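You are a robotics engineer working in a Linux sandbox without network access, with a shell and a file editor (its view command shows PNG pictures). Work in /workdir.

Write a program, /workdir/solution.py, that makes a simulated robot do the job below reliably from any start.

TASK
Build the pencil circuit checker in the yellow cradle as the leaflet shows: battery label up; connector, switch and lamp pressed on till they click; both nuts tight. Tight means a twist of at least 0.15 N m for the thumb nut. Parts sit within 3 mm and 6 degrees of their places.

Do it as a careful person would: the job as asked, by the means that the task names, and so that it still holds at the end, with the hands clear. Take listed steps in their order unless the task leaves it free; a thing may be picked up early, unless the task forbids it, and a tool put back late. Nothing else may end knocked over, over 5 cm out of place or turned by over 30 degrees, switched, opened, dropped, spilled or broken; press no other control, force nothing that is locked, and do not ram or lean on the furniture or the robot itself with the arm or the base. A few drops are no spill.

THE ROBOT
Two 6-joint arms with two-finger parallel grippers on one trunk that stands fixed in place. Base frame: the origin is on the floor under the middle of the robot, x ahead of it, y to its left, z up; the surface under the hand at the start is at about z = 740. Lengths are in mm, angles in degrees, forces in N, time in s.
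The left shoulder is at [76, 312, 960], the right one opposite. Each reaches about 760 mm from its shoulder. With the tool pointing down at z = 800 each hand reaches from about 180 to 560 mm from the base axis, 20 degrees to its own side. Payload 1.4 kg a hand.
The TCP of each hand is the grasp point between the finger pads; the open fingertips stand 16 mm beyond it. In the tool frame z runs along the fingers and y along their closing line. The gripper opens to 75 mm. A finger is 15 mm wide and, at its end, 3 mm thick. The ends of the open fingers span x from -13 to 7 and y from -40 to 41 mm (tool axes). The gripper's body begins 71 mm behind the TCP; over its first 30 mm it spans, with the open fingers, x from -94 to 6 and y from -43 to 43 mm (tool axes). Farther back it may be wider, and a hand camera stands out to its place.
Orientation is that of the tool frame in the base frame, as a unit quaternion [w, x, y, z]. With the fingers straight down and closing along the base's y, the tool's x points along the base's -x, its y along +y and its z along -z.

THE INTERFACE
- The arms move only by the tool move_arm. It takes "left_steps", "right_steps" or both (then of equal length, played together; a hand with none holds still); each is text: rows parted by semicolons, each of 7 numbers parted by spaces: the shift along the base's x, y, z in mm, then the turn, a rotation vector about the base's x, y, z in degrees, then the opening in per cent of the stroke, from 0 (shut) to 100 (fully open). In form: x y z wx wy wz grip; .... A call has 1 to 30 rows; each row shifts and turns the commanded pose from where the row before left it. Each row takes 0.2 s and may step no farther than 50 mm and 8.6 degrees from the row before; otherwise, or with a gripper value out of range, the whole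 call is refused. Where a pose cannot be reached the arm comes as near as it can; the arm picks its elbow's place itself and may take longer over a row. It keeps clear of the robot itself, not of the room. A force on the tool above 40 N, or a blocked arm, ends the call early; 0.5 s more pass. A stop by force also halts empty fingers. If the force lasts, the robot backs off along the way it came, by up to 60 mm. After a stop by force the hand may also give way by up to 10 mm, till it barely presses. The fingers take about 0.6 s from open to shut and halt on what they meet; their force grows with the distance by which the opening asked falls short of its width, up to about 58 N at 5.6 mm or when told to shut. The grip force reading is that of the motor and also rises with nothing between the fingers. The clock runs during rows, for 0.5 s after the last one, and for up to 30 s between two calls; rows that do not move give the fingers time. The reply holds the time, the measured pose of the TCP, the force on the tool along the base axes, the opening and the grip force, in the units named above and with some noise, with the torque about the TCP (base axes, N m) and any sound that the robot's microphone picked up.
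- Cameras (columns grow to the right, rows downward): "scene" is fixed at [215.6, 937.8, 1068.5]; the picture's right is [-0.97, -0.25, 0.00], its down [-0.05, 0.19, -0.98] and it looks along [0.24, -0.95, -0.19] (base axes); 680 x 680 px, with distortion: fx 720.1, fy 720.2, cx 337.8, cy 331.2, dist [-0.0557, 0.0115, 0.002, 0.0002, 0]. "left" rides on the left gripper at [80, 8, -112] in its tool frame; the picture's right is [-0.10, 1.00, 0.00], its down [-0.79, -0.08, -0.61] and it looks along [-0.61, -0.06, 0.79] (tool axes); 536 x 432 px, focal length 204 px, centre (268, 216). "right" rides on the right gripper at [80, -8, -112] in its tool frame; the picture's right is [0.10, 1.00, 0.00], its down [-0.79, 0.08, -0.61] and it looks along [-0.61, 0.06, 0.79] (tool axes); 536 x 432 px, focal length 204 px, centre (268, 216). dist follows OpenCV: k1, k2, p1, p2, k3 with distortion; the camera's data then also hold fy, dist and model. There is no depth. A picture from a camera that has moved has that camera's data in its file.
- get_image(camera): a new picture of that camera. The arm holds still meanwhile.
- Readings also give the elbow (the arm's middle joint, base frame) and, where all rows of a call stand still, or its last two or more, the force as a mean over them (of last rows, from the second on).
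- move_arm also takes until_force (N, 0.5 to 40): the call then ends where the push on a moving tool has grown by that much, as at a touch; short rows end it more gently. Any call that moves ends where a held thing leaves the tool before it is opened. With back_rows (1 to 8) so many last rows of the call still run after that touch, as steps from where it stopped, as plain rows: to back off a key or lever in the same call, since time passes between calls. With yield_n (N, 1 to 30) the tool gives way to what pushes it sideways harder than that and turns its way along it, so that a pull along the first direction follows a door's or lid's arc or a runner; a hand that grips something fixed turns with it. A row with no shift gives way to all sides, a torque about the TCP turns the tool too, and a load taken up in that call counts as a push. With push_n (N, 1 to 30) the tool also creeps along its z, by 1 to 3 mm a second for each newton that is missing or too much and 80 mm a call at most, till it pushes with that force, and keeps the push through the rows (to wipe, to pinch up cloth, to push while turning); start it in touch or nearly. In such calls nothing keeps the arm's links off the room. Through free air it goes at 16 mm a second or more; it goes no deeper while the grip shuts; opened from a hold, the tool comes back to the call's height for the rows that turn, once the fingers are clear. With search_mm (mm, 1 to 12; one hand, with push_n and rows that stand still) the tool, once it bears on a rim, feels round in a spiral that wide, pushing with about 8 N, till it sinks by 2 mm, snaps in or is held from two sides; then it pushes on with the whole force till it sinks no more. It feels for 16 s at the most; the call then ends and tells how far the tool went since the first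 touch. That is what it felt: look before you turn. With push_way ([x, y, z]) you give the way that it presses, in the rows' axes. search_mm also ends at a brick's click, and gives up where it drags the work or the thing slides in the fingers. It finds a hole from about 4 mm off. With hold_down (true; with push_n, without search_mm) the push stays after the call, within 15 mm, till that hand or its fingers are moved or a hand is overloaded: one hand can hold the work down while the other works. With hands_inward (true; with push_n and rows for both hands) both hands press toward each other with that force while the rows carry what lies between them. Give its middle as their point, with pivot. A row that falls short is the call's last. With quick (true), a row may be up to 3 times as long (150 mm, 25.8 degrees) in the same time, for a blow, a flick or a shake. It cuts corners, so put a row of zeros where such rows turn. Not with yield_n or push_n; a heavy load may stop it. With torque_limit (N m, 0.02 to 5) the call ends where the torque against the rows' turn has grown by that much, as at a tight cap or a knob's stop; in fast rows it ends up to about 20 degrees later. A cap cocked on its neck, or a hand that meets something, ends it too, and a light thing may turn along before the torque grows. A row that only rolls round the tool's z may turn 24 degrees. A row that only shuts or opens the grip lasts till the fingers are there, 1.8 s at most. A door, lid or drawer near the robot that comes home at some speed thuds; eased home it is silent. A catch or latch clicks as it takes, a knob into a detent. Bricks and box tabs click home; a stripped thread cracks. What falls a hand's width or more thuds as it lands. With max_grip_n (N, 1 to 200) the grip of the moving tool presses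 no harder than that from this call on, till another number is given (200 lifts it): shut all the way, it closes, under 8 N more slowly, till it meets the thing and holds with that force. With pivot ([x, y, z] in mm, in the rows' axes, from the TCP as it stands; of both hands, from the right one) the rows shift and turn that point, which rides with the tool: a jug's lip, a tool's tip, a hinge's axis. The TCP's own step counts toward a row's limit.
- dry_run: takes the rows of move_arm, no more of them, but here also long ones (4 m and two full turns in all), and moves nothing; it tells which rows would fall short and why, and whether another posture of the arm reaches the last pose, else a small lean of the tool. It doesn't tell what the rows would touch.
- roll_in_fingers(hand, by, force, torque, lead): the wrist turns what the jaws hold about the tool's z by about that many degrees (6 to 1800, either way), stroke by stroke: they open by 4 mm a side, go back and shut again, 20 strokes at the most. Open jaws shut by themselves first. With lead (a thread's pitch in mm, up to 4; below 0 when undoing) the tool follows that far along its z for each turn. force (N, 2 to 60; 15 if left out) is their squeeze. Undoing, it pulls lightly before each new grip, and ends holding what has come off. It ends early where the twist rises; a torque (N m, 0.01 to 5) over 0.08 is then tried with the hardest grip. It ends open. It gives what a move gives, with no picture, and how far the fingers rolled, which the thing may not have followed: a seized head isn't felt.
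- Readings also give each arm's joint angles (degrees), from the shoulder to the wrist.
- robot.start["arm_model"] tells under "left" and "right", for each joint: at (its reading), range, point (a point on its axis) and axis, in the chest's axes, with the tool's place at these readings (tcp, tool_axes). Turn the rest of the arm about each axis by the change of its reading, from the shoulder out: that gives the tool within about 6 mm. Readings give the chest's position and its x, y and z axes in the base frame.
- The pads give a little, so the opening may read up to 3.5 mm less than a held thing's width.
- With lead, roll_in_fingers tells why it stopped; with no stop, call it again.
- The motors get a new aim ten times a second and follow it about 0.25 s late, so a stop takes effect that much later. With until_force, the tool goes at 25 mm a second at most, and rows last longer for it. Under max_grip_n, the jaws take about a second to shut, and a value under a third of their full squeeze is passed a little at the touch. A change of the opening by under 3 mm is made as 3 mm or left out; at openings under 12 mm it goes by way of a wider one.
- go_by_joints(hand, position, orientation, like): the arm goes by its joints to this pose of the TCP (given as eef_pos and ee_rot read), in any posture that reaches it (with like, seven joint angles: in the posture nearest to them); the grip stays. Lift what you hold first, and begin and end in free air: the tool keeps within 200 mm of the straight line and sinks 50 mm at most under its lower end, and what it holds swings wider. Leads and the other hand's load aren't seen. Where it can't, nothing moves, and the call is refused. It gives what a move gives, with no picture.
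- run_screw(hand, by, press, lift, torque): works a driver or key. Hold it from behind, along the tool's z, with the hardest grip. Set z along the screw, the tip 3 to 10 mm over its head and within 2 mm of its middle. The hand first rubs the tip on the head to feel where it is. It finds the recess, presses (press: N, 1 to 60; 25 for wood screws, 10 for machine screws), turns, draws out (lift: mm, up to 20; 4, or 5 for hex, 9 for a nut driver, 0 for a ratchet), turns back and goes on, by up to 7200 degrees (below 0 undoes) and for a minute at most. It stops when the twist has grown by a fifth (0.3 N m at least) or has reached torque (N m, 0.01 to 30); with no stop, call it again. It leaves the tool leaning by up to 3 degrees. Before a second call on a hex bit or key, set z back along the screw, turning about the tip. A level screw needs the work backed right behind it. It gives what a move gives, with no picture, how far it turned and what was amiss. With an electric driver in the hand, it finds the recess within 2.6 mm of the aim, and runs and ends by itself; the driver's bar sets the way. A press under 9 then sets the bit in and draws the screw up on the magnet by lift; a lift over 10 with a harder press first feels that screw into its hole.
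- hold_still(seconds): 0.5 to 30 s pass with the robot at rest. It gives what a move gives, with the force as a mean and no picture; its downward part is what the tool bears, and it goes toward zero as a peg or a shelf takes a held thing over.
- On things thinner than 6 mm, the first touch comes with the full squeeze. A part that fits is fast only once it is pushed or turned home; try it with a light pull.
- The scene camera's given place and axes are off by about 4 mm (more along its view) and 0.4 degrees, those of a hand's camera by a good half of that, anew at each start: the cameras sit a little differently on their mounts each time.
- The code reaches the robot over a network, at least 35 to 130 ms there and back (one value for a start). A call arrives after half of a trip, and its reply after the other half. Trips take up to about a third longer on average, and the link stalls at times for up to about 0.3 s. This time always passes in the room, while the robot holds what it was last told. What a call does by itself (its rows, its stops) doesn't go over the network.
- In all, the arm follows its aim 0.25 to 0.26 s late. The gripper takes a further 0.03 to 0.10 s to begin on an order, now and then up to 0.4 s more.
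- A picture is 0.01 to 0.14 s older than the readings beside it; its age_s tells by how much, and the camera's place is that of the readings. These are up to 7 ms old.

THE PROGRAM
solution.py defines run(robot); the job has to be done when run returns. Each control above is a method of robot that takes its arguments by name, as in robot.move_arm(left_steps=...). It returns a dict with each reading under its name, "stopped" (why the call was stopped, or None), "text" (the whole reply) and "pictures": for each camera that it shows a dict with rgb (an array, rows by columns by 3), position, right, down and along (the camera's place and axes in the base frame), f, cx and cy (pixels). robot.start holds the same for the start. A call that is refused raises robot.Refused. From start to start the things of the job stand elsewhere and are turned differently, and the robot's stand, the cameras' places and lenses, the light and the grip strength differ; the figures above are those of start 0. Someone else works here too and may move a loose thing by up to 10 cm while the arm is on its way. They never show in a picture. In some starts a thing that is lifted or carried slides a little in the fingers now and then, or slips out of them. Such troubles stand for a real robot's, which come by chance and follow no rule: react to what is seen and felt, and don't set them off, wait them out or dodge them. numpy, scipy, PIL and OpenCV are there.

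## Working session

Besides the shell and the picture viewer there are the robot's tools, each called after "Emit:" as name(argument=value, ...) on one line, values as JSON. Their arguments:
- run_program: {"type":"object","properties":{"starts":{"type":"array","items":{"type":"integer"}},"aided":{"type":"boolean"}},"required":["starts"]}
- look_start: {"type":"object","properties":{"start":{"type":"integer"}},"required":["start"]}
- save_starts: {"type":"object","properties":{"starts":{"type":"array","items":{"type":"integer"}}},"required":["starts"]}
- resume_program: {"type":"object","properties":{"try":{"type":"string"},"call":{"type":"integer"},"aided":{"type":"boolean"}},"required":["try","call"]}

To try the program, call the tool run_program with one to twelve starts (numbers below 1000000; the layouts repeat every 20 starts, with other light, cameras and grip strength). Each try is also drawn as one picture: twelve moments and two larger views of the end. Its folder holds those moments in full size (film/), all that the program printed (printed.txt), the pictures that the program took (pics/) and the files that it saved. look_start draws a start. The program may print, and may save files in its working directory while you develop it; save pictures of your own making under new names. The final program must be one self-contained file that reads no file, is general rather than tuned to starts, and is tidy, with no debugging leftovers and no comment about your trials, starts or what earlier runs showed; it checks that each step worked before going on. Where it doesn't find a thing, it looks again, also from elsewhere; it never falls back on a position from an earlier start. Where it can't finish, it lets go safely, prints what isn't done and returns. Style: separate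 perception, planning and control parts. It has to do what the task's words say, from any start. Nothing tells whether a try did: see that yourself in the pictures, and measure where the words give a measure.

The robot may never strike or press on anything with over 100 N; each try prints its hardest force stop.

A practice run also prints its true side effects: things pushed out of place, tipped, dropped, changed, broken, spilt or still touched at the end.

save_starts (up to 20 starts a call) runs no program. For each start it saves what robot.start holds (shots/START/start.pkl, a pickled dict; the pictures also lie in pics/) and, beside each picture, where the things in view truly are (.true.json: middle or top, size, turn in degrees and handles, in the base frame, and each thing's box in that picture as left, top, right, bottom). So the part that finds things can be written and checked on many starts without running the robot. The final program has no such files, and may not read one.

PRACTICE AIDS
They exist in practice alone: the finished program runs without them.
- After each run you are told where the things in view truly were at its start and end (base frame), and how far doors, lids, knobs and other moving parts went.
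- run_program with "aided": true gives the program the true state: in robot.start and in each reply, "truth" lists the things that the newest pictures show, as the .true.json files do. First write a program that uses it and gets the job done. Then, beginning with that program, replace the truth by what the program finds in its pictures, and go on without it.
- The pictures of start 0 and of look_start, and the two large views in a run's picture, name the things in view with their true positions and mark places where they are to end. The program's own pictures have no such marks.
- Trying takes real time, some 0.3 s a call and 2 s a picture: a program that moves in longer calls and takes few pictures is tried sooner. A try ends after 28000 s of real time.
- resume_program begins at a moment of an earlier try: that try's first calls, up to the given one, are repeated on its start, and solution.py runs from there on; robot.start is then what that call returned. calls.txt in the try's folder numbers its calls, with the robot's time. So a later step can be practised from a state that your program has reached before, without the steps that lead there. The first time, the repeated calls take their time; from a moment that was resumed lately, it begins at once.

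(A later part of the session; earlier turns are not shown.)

```bash
cd /workdir && wc -l src/*.py && cat src/e_world.py
```

```text
   142 src/a_geom.py
   194 src/b_models.py
   168 src/c_view.py
   168 src/d_mat.py
   249 src/e_find.py
    77 src/e_world.py
   130 src/f_arm.py
   323 src/g_plan.py
   213 src/h_hand.py
   549 src/i_job.py
  2213 total

class Bench:
    """What is known to be where.

    doubtful: loose things that want a closer look.
    examined, mirages: things that such a look did and did not bear out.
    misfit: a part that lies in its place but has to be put there anew.
    """

    def __init__(self):
        self.base = pose()
        self.cradle = Thing(CRADLE, pose())
        self.loose, self.fitted, self.rests = [], [], []
        self.doubtful, self.examined, self.mirages = set(), set(), []
        self.last_seen, self.misfit = {}, None

    def things(self, without=None):
        return [thing.body for thing in self.loose + self.fitted + self.rests if thing is not without]

    def scenery(self, without=None):
        """What a camera may see."""
        return [self.cradle.body, (JIG + BOARD, pose()), (TABLE + TORSO, self.base)] + self.things(without)

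    def obstacles(self, without=None):
        """What stands above the mat."""
        return [self.cradle.body, (JIG + KEEP_OUT, pose()), (TORSO, self.base)] + self.things(without)

    def missing(self):
        """The kinds of which a part has not been found."""
        known = [thing.kind for thing in self.loose + self.fitted]
        return [kind for kind, count in KIT.items() if known.count(kind) < count]

    def forget(self, thing):
        (self.loose if thing in self.loose else self.fitted).remove(thing)
        self.last_seen[thing.kind] = thing.place

    def reject(self, part):
        self.forget(part)
        self.misfit = Thing(part.kind, part.frame)
        self.loose.append(self.misfit)

    def vanished(self, things, views):
        """Those of the things that should show in the views but do not."""
        weights = [(thing, *weigh(thing, views, self.scenery(thing))) for thing in things]
        note('   weights', *['%s %.2f/%.0f' % (thing.kind.name[:3], gain / (due + 1), due) for thing, gain, due in weights])  #D
        return [thing for thing, gain, due in weights if due > 250 and gain < 0.1 * due]

    def belies(self, view, thing):
        """Whether a view casts doubt on how a loose thing lies or, for an examined one, plainly corrects it."""
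        fit = rated(thing, [view], self.scenery(thing))
        best = polished(fit, [view], self.scenery(thing))
        one, other = fit.thing, best.thing
        if thing.kind.angle_between(one.frame, other.frame) < 16 and norm(one.place - other.place) < 2.5:
            return False
        if thing not in self.examined:
            self.doubtful.add(thing)
        elif best.score > 1.5 * fit.score:
            thing.frame = other.frame
        return thing in self.doubtful or thing.frame is other.frame

    def discover(self, views, least_merit, leaning=False, hints=()):
        """Drops the loose parts that the views show to be gone, and adds the missing ones that they show."""
        for thing in self.vanished(self.loose, views):
            self.forget(thing)
        rests = [] if self.rests else [PENCIL_REST, PLUG_REST]
        for merit, thing in find_things(views, self.missing() + rests, self.scenery(), leaning, hints):
            thing.kind in rests or note('   found', thing.kind.name, '%.2f' % merit, thing.place, thing.frame[2, :3], '%.0f' % yaw_of(thing.frame))  #D
            mirage = any(other.kind is thing.kind and norm(other.place - thing.place) < 15 for other in self.mirages)
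            if merit < (SURE_MERIT if mirage else least_merit) or apply(inv(self.base), thing.place)[0] < TABLE_EDGE - 8:
                continue
            if thing.kind in rests and support_level(thing.place) == 0:
                self.rests.append(thing)
            if thing.kind in self.missing():
                self.loose.append(thing)
                if merit < SURE_MERIT:
                    self.doubtful.add(thing)
```

```bash
cd /workdir && cat src/b_models.py
```

```text
# ======================================================================================
# Models of the kit, the work board and the gripper
# ======================================================================================

GREEN, BLACK, WHITE, RED, BLUE, YELLOW, WOOD, GREY = range(8)

MAT_COLOUR = (46.4, 110.0, 90.8)
GRID_PITCH = 10.0
HEAVY_LINE_AT = (0.0, 30.0)             # every fifth line from these is heavy
MAT_HALF = np.array([150.0, 330.0])
TABLE_LEVEL = -12.0
TABLE_IN_BASE = 740.0

STUDS_X = (-44.0, 50.0)
STUD_TOP = 42.0
THREAD_PITCH = 1.25
NOTCH_Y = 23.0
SOCKET_X = -88.0
BETWEEN_POSTS = np.array([-34.3, 40.3])


def cradle_solids():
    solids = [box((-103, 60), (-29.7, 29.7), (0, 5), YELLOW),
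              box((-103, -73), (0, 29.7), (5, 14), BLACK),
              box((-103, -73), (-29.7, 0), (5, 14), WHITE),
              box((-29.2, -26.3), (-15.8, 15.8), (5, 13.9), YELLOW)]
    for side in (1, -1):
        solids += [box((-26, 18), (13.8 * side, 15.7 * side), (5, 9), YELLOW),
                   box((-60.9, -56.6), (16.1 * side, 29.9 * side), (5, 22), YELLOW),
                   box((23.2, 39.3), (5 * side, 9 * side), (5, 5.05), RED)]
        solids += [turned([(14, 2.05), (14.05, 2.05)], GREY, (SOCKET_X, y * side), sides=10) for y in (10, 20)]
    for x in STUDS_X:
        solids += [box((x - 9.7, x + 9.7), (-8, 8), (5, 22), YELLOW),
                   turned([(22, 2.95), (STUD_TOP - 0.8, 2.95), (STUD_TOP, 2.2)], GREY, (x, 0), sides=10)]
        for side in (1, -1):
            y = NOTCH_Y * side
            solids += [box((x + 7.7 * side, x + 9.7 * side), (-8, 8), (22, 26.8), YELLOW),
                       box((x - 5, x + 5), (y - 6.9, y + 6.9), (5, 15.5), YELLOW)]
            solids += [box((x - 5, x + 5), (y + 4.7 * lip, y + 6.9 * lip), (15.5, 21.2), YELLOW) for lip in (1, -1)]
    return solids


CRADLE_MIDDLE = np.array([-16.0, 0.0, 8.0])     # of its yellow area
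JIG = [box((-71, 28), (30.3, 36.3), (0, 4), WOOD), box((-71, 28), (-36.3, -30.3), (0, 4), WOOD),
       box((-109.3, -103.3), (-22, 22), (0, 4), WOOD), box((60.3, 66.3), (-22, 22), (0, 4), WOOD)]
BOARD = [box(MAT_HALF[0] * np.array([-1, 1]), MAT_HALF[1] * np.array([-1, 1]), (TABLE_LEVEL, 0), GREEN)]

# Room that is left to the leaning leaflet behind the board and to the tubs beside it.
KEEP_OUT = [Solid([(x, y, z) for y in (-320, 240) for x, z in ((186, 25), (303, 255), (400, 25))], WHITE),
            box((-250, 300), (430, 700), (TABLE_LEVEL, 85), WHITE),
            box((-250, 400), (-700, -460), (TABLE_LEVEL, 85), WHITE)]

UPRIGHT, UPSIDE_DOWN = (0, 0, 0), (180, 0, 0)
ON_SIDES = [(90, 0, 0), (-90, 0, 0)]
ON_ENDS = [(0, 90, 0), (0, -90, 0)]


class Kind:
    """A kind of thing.  Its first solid is the body that the fingers hold, about its origin.

    telltale: the colour by which it is looked for.
    rests: the turns in which it can lie on a level surface.
    twins: the turns that leave it looking and working the same.
    jaws: the axes along which the fingers may close on it.
    handles: the places along its x at which they may do so.
    """

    def __init__(self, name, solids, telltale, rests=(UPRIGHT,), twins=(), jaws=(0, 1, 2), handles=(0,)):
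        self.name, self.solids, self.telltale, self.jaws, self.handles = name, solids, telltale, jaws, handles
        self.twins = [pose()] + [pose(turn=turn) for turn in twins]
        self.corners = np.vstack([solid.corners for solid in solids])
        self.radius = np.linalg.norm(self.corners, axis=1).max()
        self.mark = next(solid for solid in solids if solid.colour == telltale).corners.mean(0)
        self.lies = []
        for rest, yaw in itertools.product(rests, range(0, 360, 15)):
            turn = rot((0, 0, yaw)) @ rot(rest)
            if all(self.angle_between(turn, other) > 10 for other in self.lies):
                self.lies.append(turn)

    def nearest_twin(self, frame, other):
        """The pose that is equivalent to frame and turned most like the other."""
        return frame @ max(self.twins, key=lambda twin: np.sum(frame[:3, :3] @ twin[:3, :3] * other[:3, :3]))

    def angle_between(self, turn, other):
        likeness = max(np.sum(turn[:3, :3] @ twin[:3, :3] * other[:3, :3]) for twin in self.twins)
        return np.degrees(np.arccos(np.clip((likeness - 1) / 2, -1, 1)))

    def resting(self, place, turn, level):
        """Its pose when it lies so turned on a surface at that level."""
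        return pose((place[0], place[1], level - (self.corners @ turn[2]).min()), turn)


class Thing:
    def __init__(self, kind, frame):
        self.kind, self.frame = kind, frame

    @property
    def place(self):
        return self.frame[:3, 3]

    @property
    def body(self):
        return self.kind.solids, self.frame


def plug(name, colour, top, telltale):
    pins = [turned([(-14, 0.7), (-12.8, 1.5), (-6, 1.5)], GREY, (x, 0), sides=8) for x in (-5, 5)]
    return Kind(name, [box((-9.85, 9.85), (-7.85, 7.85), (-5.9, 5.9), colour)] + top + pins, telltale,
                [UPRIGHT, ON_SIDES[0], ON_ENDS[0]], [(0, 0, 180)], jaws=(0, 1))


CRADLE = Kind("cradle", cradle_solids(), YELLOW)
BATTERY = Kind("battery",
               [box((-22.8, 22.8), (-12.9, 12.9), (-8.7, 8.7), BLACK),
                box((-18, 10.7), (-11.2, 11.2), (8.7, 8.75), WHITE),
                box((12, 21.6), (-11.8, -2.8), (8.7, 8.75), RED),
                turned([(22.8, 2.8), (25.6, 2.8)], GREY, (-6.35, 0), axis=0, sides=8),
                turned([(22.8, 4.0), (25.6, 4.0)], GREY, (6.35, 0), axis=0, sides=8)],
               BLACK, [UPRIGHT, UPSIDE_DOWN] + ON_SIDES + ON_ENDS)
CONNECTOR = Kind("connector",
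                 [box((-4.2, 4.2), (-12.8, 12.8), (-7, 7), BLACK),
                  box((-3.9, 3.9), (-12.3, -3.1), (7, 7.05), RED),
                  turned([(-4.2, 3.8), (-5.6, 3.8)], GREY, (-6.35, 0), axis=0, sides=8),
                  turned([(-4.2, 2.6), (-5.6, 2.6)], GREY, (6.35, 0), axis=0, sides=8)],
                 BLACK, [UPRIGHT, UPSIDE_DOWN] + ON_SIDES + ON_ENDS, handles=(0, 1.5, 3, 4.5))
PENCIL = Kind("pencil", [turned([(-86, 4.05), (69, 4.05), (85, 0.4)], WOOD, axis=0, sides=6)],
              WOOD, twins=[(angle, 0, 0) for angle in range(60, 360, 60)], jaws=(1,),
              handles=(0, -10, -20, -32, -45, 35, 50))
BAR = Kind("clamp bar",
           [box((-31, 31), (-7, 7), (-4.45, 4.45), BLUE), turned([(-4.5, 3.55), (4.5, 3.55)], GREY, sides=12)],
           BLUE, [UPRIGHT, ON_SIDES[0]], [(0, 0, 180), (180, 0, 0), (0, 180, 0)], handles=(0, -17, 17, -25, 25))
NUT = Kind("thumb nut",
           [turned([(-4.9, 11), (4.9, 11)], YELLOW, sides=24), turned([(-9, 6.5), (-4.9, 6.5)], YELLOW, sides=12),
            turned([(-9.05, 3.1), (4.95, 3.1)], GREY, sides=12)],
           YELLOW, [UPRIGHT, UPSIDE_DOWN, ON_SIDES[0]], [(0, 0, angle) for angle in range(30, 360, 30)], jaws=(0, 1))
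SWITCH = plug("switch", BLACK, [turned([(5.9, 5), (7.6, 5)], BLACK, sides=12),
                                turned([(7.6, 3.3), (11.8, 3.2)], BLACK, sides=12)], BLACK)
LAMP = plug("lamp", WHITE, [turned([(5.9, 5), (15, 4.8), (16.5, 3.8), (17, 2.3)], RED, sides=12)], RED)
PENCIL_REST = Kind("pencil rest",
                   [box((-5, 5), (-10, 10), (0, 14), WOOD), box((-5, 5), (5.2, 10), (14, 18), WOOD),
                    box((-5, 5), (-10, -5.2), (14, 18), WOOD)], WOOD, twins=[(0, 0, 180)])
PLUG_REST = Kind("plug rest", [box((-13, 13), (2.6, 8), (0, 10), WOOD), box((-13, 13), (-8, -2.6), (0, 10), WOOD)],
                 WOOD, twins=[(0, 0, 180)])
PENCIL_REST_LEVEL = 14.0
PLUG_REST_LEVEL = 10.0
BATTERY_AT_WALL = pose((-3.4, 0, 13.7))
CONNECTOR_ON_BATTERY = pose((31.4, 0, 0))
CONNECTOR_AT_BATTERY = pose((33.3, 0, -1))
ON_STUDS = (BAR, NUT)
PLUGS = (SWITCH, LAMP)
KIT = {BATTERY: 1, CONNECTOR: 1, PENCIL: 2, BAR: 2, NUT: 2, SWITCH: 1, LAMP: 1}

FULL_OPENING = 75.0
FINGER_TIP = 15.7
# A finger in tool axes: z, its front and back edges in x, and its thickness at the front.
FINGER_SECTIONS = [(FINGER_TIP, 5.5, -6.0, 2.9), (0.0, 7.4, -18.5, 4.1), (-15.0, 7.8, -28.5, 6.6),
                   (-30.0, 7.7, -41.5, 13.3), (-58.0, 8.4, -75.0, 23.6), (-72.0, 8.4, -94.0, 28.0)]
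FINGER_RELIEF = (0.3, 0.3, 0.45, 1.25, 1.25, 1.25)
PALM = [box((-96, 12), (-66, 66), (-105, -66), BLACK), box((-82, -6), (-38, 38), (-270, -105), BLACK)]
CAMERA_BODY = [Solid(apply(pose((80, 0, -112), (0, -37.7, 0)), list(itertools.product((-22, 22), (-30, 30), (-26, 2)))),
                     BLACK)]

# The table and the robot's platform, trunk and shoulders, in the robot's base frame.
TABLE_EDGE = 208.0
TABLE = [box((TABLE_EDGE, 1000), (-750, 750), (700, TABLE_IN_BASE), WHITE, spacing=50)]
TORSO = [box((-300, 176), (-425, 425), (700, 828), GREY, spacing=50),
         turned([(828, 125), (1400, 125)], GREY, sides=10, spacing=50)]
TORSO += [turned([(828, 70), (1010, 70)], GREY, (60, y), sides=10, spacing=50) for y in (-300, 300)]


def finger_solids(side):
    rings = [[(x, side * y, z) for x, y in ((front, gap), (front, thick), (back, gap), (back, min(thick, 5.0)))]
             for (z, front, back, thick), gap in zip(FINGER_SECTIONS, FINGER_RELIEF)]
    return [Solid(lower + upper, BLACK) for lower, upper in zip(rings, rings[1:])]


FINGERS = {side: finger_solids(side) for side in (1, -1)}


def gripper_bodies(tool, opening):
    return [(FINGERS[side], tool @ pose((0, side * opening / 2, 0))) for side in FINGERS] + [(PALM, tool)]


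def corners_of(bodies):
    return np.vstack([apply(frame, solid.corners) for solids, frame in bodies for solid in solids])


GRIPPER_CORNERS = corners_of(gripper_bodies(pose(), 30) + [(CAMERA_BODY, pose())])


def support_level(place):
    return 0.0 if np.all(np.abs(place[:2]) < MAT_HALF) else TABLE_LEVEL
```

```bash
cd /workdir && cat src/i_job.py
```

```text
# ======================================================================================
# Control: looking around
# ======================================================================================


class Scout:
    """Takes the hands' cameras to where they can see, and keeps the bench up to date."""

    def __init__(self, hands, bench, planner):
        self.hands, self.bench, self.planner = hands, bench, planner

    def look_at(self, place, distance, swings=(0,), hands=None):
        """Views of a place from so many degrees round it, as far as a hand can get them."""
        views = []
        for swing in swings:
            if vantage := self.planner.vantage(np.array(place, float), distance, swing, hands):
                hand, tool = vantage
                hand.travel(tool, FULL_OPENING)
                views.append(hand.look())
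        return views

    def glimpses(self, pictures):
        """Rough places of the cradle in the base frame: from the pictures at hand, then from new ones."""
        def sight(picture):
            return sight_cradle(View(picture), TABLE_IN_BASE - TABLE_LEVEL)

        yield max((sight(pictures[hand.side]) for hand in self.hands), key=lambda sighting: sighting[1])[0]
        yield sight(pictures["scene"])[0]
        for hand in self.hands:
            hand.travel(hand.calibration.base @ pointing_down((380, 0, 980), 0, 20))
            yield sight(hand.photograph())[0]

    def get_bearings(self, hand, middle):
        """Tries to tie a hand's readings to the mat, given roughly where the cradle is in the base frame."""
        for back, height in ((50, 105), (80, 130), (20, 90)):
            hand.calibration = Calibration(hand.kinematics, pose(CRADLE_MIDDLE - middle))
            hand.tool = hand.calibration.true_pose(hand.angles)
            hand.travel(self.planner.lookout(hand, back, height), FULL_OPENING)
            shots = [(hand.photograph(), hand.opening)]
            hand.set_opening(30)
            shots.append((hand.photograph(), hand.opening))
            hand.mount = measure_mount(shots, nominal_mount(hand.side))
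            view = View(shots[0][0], hand.tool @ hand.mount)
            register(view)
            view.screens = gripper_bodies(view.camera @ inv(hand.mount), FULL_OPENING)
            miscount = cradle_shift(view) if view.registered else None
            note('bearings', hand.side, view.registered, miscount, hand.mount[:3, 3], hand.angles)  #D
            if miscount is not None:
                hand.tool = shifted(view.camera, -miscount) @ inv(hand.mount)
                hand.calibration.learn(hand.angles, hand.tool)
                self.bench.base = hand.calibration.stand
                return True
        return False

    def sweep(self, hand, swing=0):
        """Views of the half of the board on a hand's side."""
        side, views = np.sign(hand.shoulder[1]), []
        for x, y in ((-70, 30), (-70, 160), (-70, 280), (85, 280), (85, 160), (85, 30)):
            with contextlib.suppress(Trouble):
                views += self.look_at((x, side * y, 0), 225, [swing], [hand])
        return views

    def survey(self, pictures):
        """Finds the mat with each hand, and the parts on it."""
        middles, views = self.glimpses(pictures), []
        for hand in reversed(self.hands):
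            for middle in middles:
                with contextlib.suppress(Trouble):
                    if middle is not None and self.get_bearings(hand, middle):
                        break
            else:
                raise Trouble("the cradle and the mat could not be made out")
            known = np.r_[apply(inv(self.bench.base), CRADLE_MIDDLE)[:2], middle[2]]
            middles = itertools.chain([known], self.glimpses(pictures))
            views += self.sweep(hand)
        self.bench.discover(views, 1.05)

    def examine(self, thing):
        """Finds a doubtful thing anew from close by."""
        if views := self.look_at(thing.place, 170, (35, 0, -35)):
            self.bench.forget(thing)
            self.bench.discover(views, 0.9, leaning=True, hints=[thing])
        confirmed = {other for other in self.bench.loose if norm(other.place - thing.place) < 20}
        self.bench.doubtful -= confirmed
        self.bench.examined |= confirmed
        if not confirmed:
            self.bench.mirages.append(thing)

    def search(self, kind):
        """Looks for a missing part: where it was last seen first, then all over the board."""
        def found(views, leaning):
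            self.bench.discover(views, 0.9 if leaning else 1.05, leaning)
            return any(thing.kind is kind for thing in self.bench.loose)

        for swing in (30, -30):
            place = self.bench.last_seen.get(kind)
            if place is not None and found(self.look_at(place * (1, 1, 0), 210, (swing, 0, -swing)), True):
                return
            for hand in sorted(self.hands, key=lambda hand: hand.parked):
                if found(self.sweep(hand, swing), swing < 0):
                    return
        self.bench.mirages.clear()
        raise Trouble(f"no {kind.name} is to be found")

    def inspect(self):
        """Strikes off the fitted parts that two looks at the cradle do not show."""
        gone = self.bench.fitted
        for swing in (0, 40):
            gone = self.bench.vanished(gone, self.look_at(CRADLE_MIDDLE, 180, [swing])) if gone else []
        for thing in gone:
            self.bench.forget(thing)


# ======================================================================================
# Control: handling the parts
# ======================================================================================

TIGHT = 0.35            # N m, by the motors' reading
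RUNNING_GRIP = 12.0     # N; a nut that has come home slips in so light a grip
SNAPPING_GRIP = 45.0
SNAPPED_SPAN = 57.4     # the opening with battery and connector home in that grip
FULL_GRIP = 200.0
NUT_OPENING = 33.0
FINGER_THICKNESS = 3.9  # where it passes the top of the cradle's posts
FREE_IN_JAWS = np.array([1, 0, 1, 0, 1, 0])     # the shifts and turns that closing jaws do not set right
PINS_IN = 3.0           # a plug that is less than this above its place sticks in its holes
PINS_OUT = ((12.5, 5.7), (20, PINS_IN))         # one that stays so far above it under such a push is beside them


class Fitter:
    """The skills of a hand, each guided by its camera."""

    def __init__(self, bench, planner):
        self.bench, self.planner = bench, planner

    def recheck(self, thing, view, least_merit):
        """Brings a loose thing's pose up to date; it is trouble if it is not where it was."""
        _, colouring, support, seen = rated(thing, [view], self.bench.scenery(thing))
        note('   recheck', step_between(thing.frame, seen.frame)[[0, 1, 5]], '%.2f %.2f' % (support, colouring))  #D
        if colouring + support < least_merit:
            self.bench.forget(thing)
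            raise Trouble(f"the {thing.kind.name} is not where it was")
        thing.frame = seen.frame

    def reach_round(self, hand, thing, grip):
        """Brings the open fingers down round a loose thing."""
        for attempt in range(6):
            hand.move(thing.frame @ grip.tool, touching=True)
            self.recheck(thing, hand.look(), 0.6)
            miss = step_between(hand.tool, thing.frame @ grip.tool)
            note('   at grip', miss)  #D
            if norm(miss[:3] @ hand.tool[:3, :3] * (1, 0.7, 1)) < 1.3 + 0.3 * attempt:
                return
            if miss[2] < (-4.5 if attempt else -7.5):
                break
            hand.aim = moved(hand.aim, -0.6 * miss)
        self.bench.doubtful.add(thing)
        raise Trouble(f"the fingers do not get down round the {thing.kind.name}")

    def pick(self, thing, transfer):
        hand, grip = transfer.hand, transfer.grip
        thing.frame = transfer.source
        above = corners_of([thing.body])[:, 2].max() - thing.place[2] + 9
        hand.travel(raised(thing.frame @ grip.tool, above + 18), transfer.opening)
        view = hand.look()
        self.recheck(thing, view, 0.9)
        if self.bench.belies(view, thing):
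            raise Trouble(f"the {thing.kind.name} lies otherwise than it seemed")
        hand.approach(raised(thing.frame @ grip.tool, above))
        self.recheck(thing, hand.look(), 0.75)
        self.reach_round(hand, thing, grip)
        self.bench.forget(thing)
        hand.set_opening(max(grip.width - 8, 0), pace=3, max_grip_n=FULL_GRIP)
        if not hand.spans(grip.width):
            crosswise = Thing(thing.kind, moved(thing.frame, np.array([0, 0, 0, 0, 0, 90])))
            if hand.spans(np.ptp(corners_of([crosswise.body]) @ (thing.frame @ grip.tool)[:3, 1])):
                self.bench.loose.append(crosswise)
                self.bench.examined.add(crosswise)
            raise Trouble(f"the fingers missed the {thing.kind.name}")
        view = hand.look()
        askew = step_between(inv(grip.tool), inv(hand.tool) @ thing.frame)
        thing.frame = hand.tool @ moved(inv(grip.tool), askew * FREE_IN_JAWS)
        seen = refine(thing, [view], self.bench.scenery())[0]
        if thing.kind is PENCIL:
            note('   unflush', step_between(inv(grip.tool), inv(hand.tool) @ seen.frame))  #D
            seen = flush(seen, view, self.bench.scenery())
        hand.held = Thing(thing.kind, inv(hand.tool) @ seen.frame)
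        note('   gripped', step_between(inv(grip.tool), hand.held.frame), 'before', askew)  #D

    def watch(self, hand, seat=None):
        """The pose of the held thing, or of the empty tool, from a new picture.  A seat is measured too."""
        view = hand.look()
        if not hand.held:
            return hand.tool
        thing = Thing(hand.held.kind, hand.load)
        seen = refine_held(thing, view, self.bench.scenery(), hand.tool[:3, :3])
        slide = step_between(thing.frame, seen.frame)
        note('   watch', seen.place, 'in hand', slide)  #D
        if slide[2] > -1.2 and norm(slide[:3]) < 2.5 and norm(slide[3:]) < 2:
            seen.frame = moved(thing.frame, slide * (0.3, 0.3, 0.15, 0.3, 0.3, 0.3))
        hand.held.frame = inv(hand.tool) @ seen.frame
        if seat:
            others = self.bench.things(seat) + [seen.body]
            found, support = refine(seat, [view], others, SLIDING / 10, reaches=(2, 1.5))
            seat.frame = moved(seat.frame, 0.6 * step_between(seat.frame, found.frame))
            note('   seat', found.place, '%.2f %.2f' % (yaw_of(found.frame), support))  #D
        return seen.frame

    def carry(self, hand, target, seat=None):
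        hand.travel(hand.placing(target))
        self.watch(hand, seat)
        self.bench.base = hand.calibration.stand

    def line_up(self, hand, seat, place):
        """Brings the held thing, in free air, to a pose in the frame of its seat."""
        for attempt in range(5):
            hand.approach(hand.placing(seat.frame @ place), 0.5 if attempt else 0.8)
            miss = step_between(self.watch(hand, seat), seat.frame @ place)
            note('   line up', miss)  #D
            if norm(miss[:2]) < 0.45 + 0.1 * attempt and abs(miss[2]) < 1.5 and norm(miss[3:]) < 1.5:
                return
        if norm(miss[:2]) > 3 or abs(miss[2]) > 6:
            raise Trouble("the hand does not come to rest where it should")

    def sink(self, hand, target, height, lead, lag):
        """Lowers the held thing to a pose from so far above it, aiming off by a lead against its drift.

        Returns None, or the height at which it stuck, having stayed behind by more than the lag.
        """
        bias, corners = np.r_[lead, 0, 0, 0], hand.held.kind.corners if hand.held else np.zeros((1, 3))
        for level in np.linspace(height, -1, int((height + 1) / 5.5) + 2)[1:]:
            wanted = raised(target, level)
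            for lower in (functools.partial(hand.move, pace=3.0, touching=True), hand.tap):
                lower(hand.placing(moved(wanted, bias)))
                seen = self.watch(hand)
                miss, above = step_between(seen, wanted), apply(seen - wanted, corners)[:, 2].max()
                note('   lowered', '%.1f' % level, miss, '%.1f' % above)  #D
                if above < lag:
                    break
            if above >= lag or norm(miss[:2]) > 5:
                return max(level + above, 0.0)
            bias += 0.4 * miss * (1, 1, 0, 1, 1, 1)
        return None if norm(miss[:2]) < 1.4 or (hand.held and hand.held.kind in ON_STUDS) else 0.0

    def insert(self, hand, seat, place, entry, tries=10, finish=lambda: True):
        """Lowers the held thing to a pose on its seat and finishes there; when either fails, it lifts and gropes."""
        snags, lead = [], np.zeros(3)
        while len(snags) < tries:
            spot = shifted(place, likeliest_shift(apply(seat.frame, place[:3, 3]), snags) @ seat.frame[:3, :3])
            aim = shifted(spot, lead @ seat.frame[:3, :3])
            if snags:
                hand.move(hand.placing(raised(seat.frame @ aim, entry + 3)), touching=True)
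            self.line_up(hand, seat, raised(aim, entry + 2.5))
            stuck = self.sink(hand, seat.frame @ spot, entry + 2.5, lead, min(3.2 + 0.2 * len(snags), 4.4))
            if stuck is None and finish():
                return
            entry = entry if stuck is None else stuck
            snags.append(hand.load[:3, 3])
            lead = np.clip(lead + 0.5 * (apply(seat.frame, spot[:3, 3]) - snags[-1]), -2, 2) * (1, 1, 0)
            note('  CAUGHT at', stuck and round(stuck, 1), 'spot', (spot - place)[:2, 3], 'landed', (snags[-1] - apply(seat.frame, place[:3, 3]))[:2], 'lead', lead[:2])  #D
        raise Snag("it keeps catching on the way down")

    def press(self, hand, goal, way, most):
        """Pushes the held thing toward its goal, harder and harder, and tells how far short of it it stays."""
        target, bias = hand.placing(goal), np.zeros(6)
        for force in np.arange(2.5, most + 1, 2.5):
            home = hand.clicked
            hand.lean(moved(target, bias), force * way)
            sighted = hand.look().registered
            miss = step_between(hand.load, goal)
            note('   press', force, miss)  #D
            short = miss[:3] @ way
            blocked = any(force >= enough and short > gap for enough, gap in PINS_OUT)
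            if home or blocked or (hand.held.kind is PENCIL and short < 0.5):
                break
            miss[:3] -= short * way
            bias += 0.6 * miss * sighted
        if force > LIGHT_PUSH:
            hand.move(shifted(target, way * ((hand.tool - target)[:3, 3] @ way)), touching=True)
            self.watch(hand)
        return short

    def let_go(self, hand):
        if hand.held:
            self.bench.last_seen[hand.held.kind] = hand.load[:3, 3]
        hand.release(self.planner.release_opening(hand) if hand.gripping else hand.asked_opening)
        hand.move(raised(hand.tool, 30))

    def lay_down(self, hand, destination):
        """Puts the held thing on the mat or on a rest."""
        rests = (rest for rest in self.bench.rests if norm((rest.place - destination[:3, 3])[:2]) < 12)
        seat = next(rests, Thing(CRADLE, pose()))
        place = inv(seat.frame) @ destination
        self.carry(hand, raised(destination, 22))
        with contextlib.suppress(Snag):
            self.insert(hand, seat, place, 9, tries=3)
        self.let_go(hand)

    def fit(self, hand, step, turn):
        """Puts the held part, so turned, in its place, and sees that it has stayed there."""
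        seat, part = step.seat, step.part
        goal = inv(seat.frame) @ pose(step.goal[:3, 3], turn)
        start, entry = shifted(goal, step.rest), step.entry - step.rest[2]

        def push_home():
            short = self.press(hand, seat.frame @ goal, -unit(step.rest), step.push) if step.push else 0.0
            return part.kind not in PLUGS or hand.clicked or short < PINS_IN

        self.carry(hand, raised(seat.frame @ start, entry + 12), seat)
        hand.clicked = False
        try:
            self.insert(hand, seat, start, entry, finish=push_home)
        except Trouble:
            if not (hand.gripping and step.admits(hand.load) and (hand.clicked or part.kind is NUT)):
                raise       # unless the part has taken hold, and would lift the cradle with it
        due = seat.frame @ (goal if step.push else start)
        part.frame = pose((*hand.load[:2, 3], due[2, 3]), due[:3, :3])
        self.let_go(hand)
        view = hand.look()
        self.bench.fitted.append(part)
        for thing in [seat] * (seat.kind is BATTERY) + [part] * (part.kind not in (NUT, *PLUGS)):
            thing.frame = refine(thing, [view], self.bench.scenery(thing))[0].frame
        note('  FITTED', step.name, step_between(due, part.frame), hand.clicked)  #D
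        snapped = hand.clicked and part.kind in (CONNECTOR, *PLUGS)
        if not snapped and (self.bench.vanished([part], [view]) or not step.admits(part.frame)):
            self.bench.forget(part)
            raise Trouble("it has not stayed in its place")
        step.fast = snapped

    def squeeze(self, battery, connector):
        """Snaps the connector on between the fingers, as the board would slide away from a push."""
        cradle = self.bench.cradle
        battery.frame = cradle.frame @ BATTERY_AT_WALL
        connector.frame = battery.frame @ CONNECTOR_AT_BATTERY
        posts = cradle.place[0] + BETWEEN_POSTS + (FINGER_THICKNESS, -FINGER_THICKNESS)
        pinch = self.planner.pinch((posts.mean(), *battery.place[1:]))
        if not pinch:
            raise Trouble("no hand can squeeze it on")
        hand, tool = pinch
        hand.travel(raised(tool, 32), FULL_OPENING)
        view = hand.look()
        for thing in (battery, connector) * 2:
            thing.frame = refine(thing, [view], self.bench.scenery(thing))[0].frame
        pads = (posts + (corners_of([battery.body])[:, 0].min(), corners_of([connector.body])[:, 0].max())) / 2
        tool, opening = shifted(tool, (pads.mean() - posts.mean(), 0, 0)), min(np.ptp(pads), np.ptp(posts) - 1.5)
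        note('  pinch', hand.side, battery.place, connector.place, pads, tool[:3, 2], tool[:3, 0])  #D
        hand.set_opening(opening)
        hand.clicked = False
        for height in (0, 2):
            with contextlib.suppress(Snag):
                self.insert(hand, cradle, raised(inv(cradle.frame) @ tool, height), 13.5 - height, tries=4)
                hand.send([STILL] * 4, 0, touching=True, max_grip_n=SNAPPING_GRIP)
            span = hand.opening
            hand.release(opening)
            hand.move(raised(hand.tool, 30))
            if hand.clicked or abs(span - SNAPPED_SPAN) < 0.5:
                battery.frame = cradle.frame @ BATTERY_AT_WALL
                connector.frame = battery.frame @ CONNECTOR_ON_BATTERY
                return
        self.bench.reject(connector)
        raise Trouble("it does not click home")

    def straddle(self, hand, nut, grip):
        """Centres the open fingers on a nut on its stud, and measures how high it sits."""
        for _ in range(3):
            seen, support = refine(nut, [hand.look()], self.bench.scenery(nut), np.eye(6)[:, 2:3] * 2)
            nut.frame = moved(nut.frame, 0.6 * step_between(nut.frame, seen.frame))
            miss = step_between(hand.tool, pose(nut.place) @ grip)
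            note('   straddle %.1f' % seen.place[2], miss, '%.2f' % support)  #D
            if norm(miss[:3]) < 2.0:
                return
            hand.move(pose(nut.place) @ grip, heed=0.5)

    @staticmethod
    def spin(hand, path):
        """Runs a nut down in a light grip, and tells whether it met resistance."""
        hand.send([STILL] * 2, 0, touching=True, max_grip_n=RUNNING_GRIP)
        return hand.move(*path, turn=25.5, quick=True, touching=True, torque_limit=0.1)

    @staticmethod
    def wrench(hand, path):
        """Turns a nut bit by bit in a hard grip, and tells whether it got tight."""
        hand.send([STILL] * 2, 0, touching=True, max_grip_n=FULL_GRIP)
        twists = [0.0, 0.0]
        for tool in path:
            hand.move(tool, touching=True)
            twists.append(hand.torque[2])
            if np.mean(twists[-3:]) > TIGHT:
                return True
        return False

    def tighten(self, nut, goal):
        """Screws a nut down its stud, stroke by stroke, till it is tight."""
        nut.frame = pose((*goal[:2, 3], nut.place[2]))
        strokes = self.planner.strokes(nut)
        if not strokes:
            raise Trouble("no hand can turn it")
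        hand, grip, sweep = strokes
        pace = min(24.0, 3.5 / max(norm(grip[:2, 2]), 0.01))
        angles = np.linspace(0, sweep, int(sweep / pace) + 2)
        note('  strokes', hand.side, grip[:3, 2], sweep)  #D

        def at(angle, lead=THREAD_PITCH):
            return raised(pose(nut.place, (0, 0, -angle)), -lead * angle / 360) @ grip

        hand.travel(raised(at(0), 18), NUT_OPENING)
        hand.look()
        hand.move(at(0))
        home = False
        for _ in range(int(3600 / sweep)):
            self.straddle(hand, nut, grip)
            if home and self.wrench(hand, map(at, np.arange(3, min(sweep, 75), 3))):
                hand.release(NUT_OPENING)
                hand.move(raised(hand.tool, 25))
                return
            home = not home and self.spin(hand, map(at, angles[1:])) and nut.place[2] < goal[2, 3] + 2.5
            reached = np.argmin([norm(rot_vector(inv(at(angle)) @ hand.tool)) for angle in angles])
            nut.frame = raised(nut.frame, -THREAD_PITCH * angles[reached] / 360)
            hand.release(NUT_OPENING)
            hand.move(*(at(angle, 0) for angle in angles[reached::-1]), turn=25.5, quick=True, heed=0.5)
        raise Trouble("it does not get tight")


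# ======================================================================================
# Control: the job
# ======================================================================================

MOST_EFFORTS = 12


class Job:
    def __init__(self, robot):
        self.hands = left, right = Hand(robot, "left"), Hand(robot, "right")
        left.partner, right.partner = right, left
        self.bench = Bench()
        self.planner = Planner(self.hands, self.bench)
        self.scout = Scout(self.hands, self.bench, self.planner)
        self.fitter = Fitter(self.bench, self.planner)
        self.steps = leaflet(self.bench.cradle)
        self.transfer = None

    def undone(self):
        return [step for step in self.steps
                if step.part not in self.bench.fitted or (step.part.kind in (CONNECTOR, NUT) and not step.fast)]

    def carry_out(self, thing, transfer, step):
        """Takes a part, and fits it or lays it down to be taken anew."""
        self.transfer = transfer
        self.fitter.pick(thing, transfer)
        if transfer.final:
            self.fitter.fit(transfer.hand, step, transfer.destination[:3, :3])
        else:
            self.fitter.lay_down(transfer.hand, transfer.destination)
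            self.bench.discover(self.scout.look_at(transfer.destination[:3, 3], 190, hands=[transfer.hand]), 1.05)

    def adopt(self, thing, step):
        """Counts a part as fitted that has been found lying in its place."""
        self.bench.forget(thing)
        self.bench.fitted.append(step.part)
        step.part.frame, step.fast = thing.frame, False

    def clear_room(self):
        """Moves the parts away that the pencils would come to lie over."""
        room = Obstacles([(PENCIL_ROOM, self.bench.cradle.frame)])

        def in_the_way(thing):
            return thing.kind is not PENCIL and thing in self.bench.loose and room.clearance([thing.body], 1) < 1

        for thing in filter(in_the_way, list(self.bench.doubtful)):
            self.scout.examine(thing)
        for thing in filter(in_the_way, list(self.bench.loose)):
            step = next(step for step in self.undone() if step.part.kind is thing.kind)
            if transfer := self.planner.by_way_of_mat(thing, step):
                self.carry_out(thing, transfer, step)

    def fetch(self, step):
        """Does the next thing that brings a step's part nearer to its place."""
        kind = step.part.kind
        if kind is PENCIL:
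            self.clear_room()
        if not any(thing.kind is kind for thing in self.bench.loose):
            self.scout.search(kind)
        things = [thing for thing in self.bench.loose if thing.kind is kind]
        for plan, thing in itertools.product((self.planner.straight_in, self.planner.by_way_of_mat), things):
            if thing in self.bench.doubtful:
                return self.scout.examine(thing)
            if kind not in PLUGS and thing is not self.bench.misfit and step.admits(thing.frame):
                return self.adopt(thing, step)
            if transfer := plan(thing, step):
                return self.carry_out(thing, transfer, step)
        self.bench.doubtful.update(things)
        raise Trouble("no hand can take it")

    def advance(self, step):
        if step.part not in self.bench.fitted:
            return self.fetch(step)
        if step.part.kind is NUT:
            self.fitter.tighten(step.part, step.goal)
        else:
            self.fitter.squeeze(step.seat, step.part)
        step.fast = True

    def recover(self):
        """Frees the working hand, putting back what it still holds, and sees what is left in the cradle."""
        for hand in self.hands:
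            if not hand.parked:
                hand.failures.append(hand.tool)
            for place in [self.planner.refuge(hand), self.transfer.source] if hand.held else []:
                with contextlib.suppress(Trouble):
                    if place is not None and hand.held and hand.gripping:
                        self.fitter.lay_down(hand, place)
            if hand.held or hand.touching:
                with contextlib.suppress(Trouble):
                    self.fitter.let_go(hand)
        with contextlib.suppress(Trouble):
            self.scout.inspect()

    def build(self):
        efforts = collections.Counter()
        while undone := self.undone():
            step = undone[0]
            efforts[step] += 1
            if efforts[step] > MOST_EFFORTS:
                raise Trouble(f"the {step.name} could not be fitted")
            note('STEP', step.name)  #D
            try:
                self.advance(step)
                if not self.undone():
                    self.scout.inspect()
            except Trouble as trouble:
                print(f"{step.name}: {trouble}")
                self.recover()

    def withdraw(self):
        for hand in self.hands:
            with contextlib.suppress(Trouble):
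                hand.park()


def run(robot):
    job = Job(robot)
    try:
        job.scout.survey(robot.start["pictures"])
        job.build()
        print("The circuit checker is built.")
    except Trouble as trouble:
        print(f"Stopped: {trouble}.  Not done:", ", ".join(step.name for step in job.undone()))
    job.withdraw()
```

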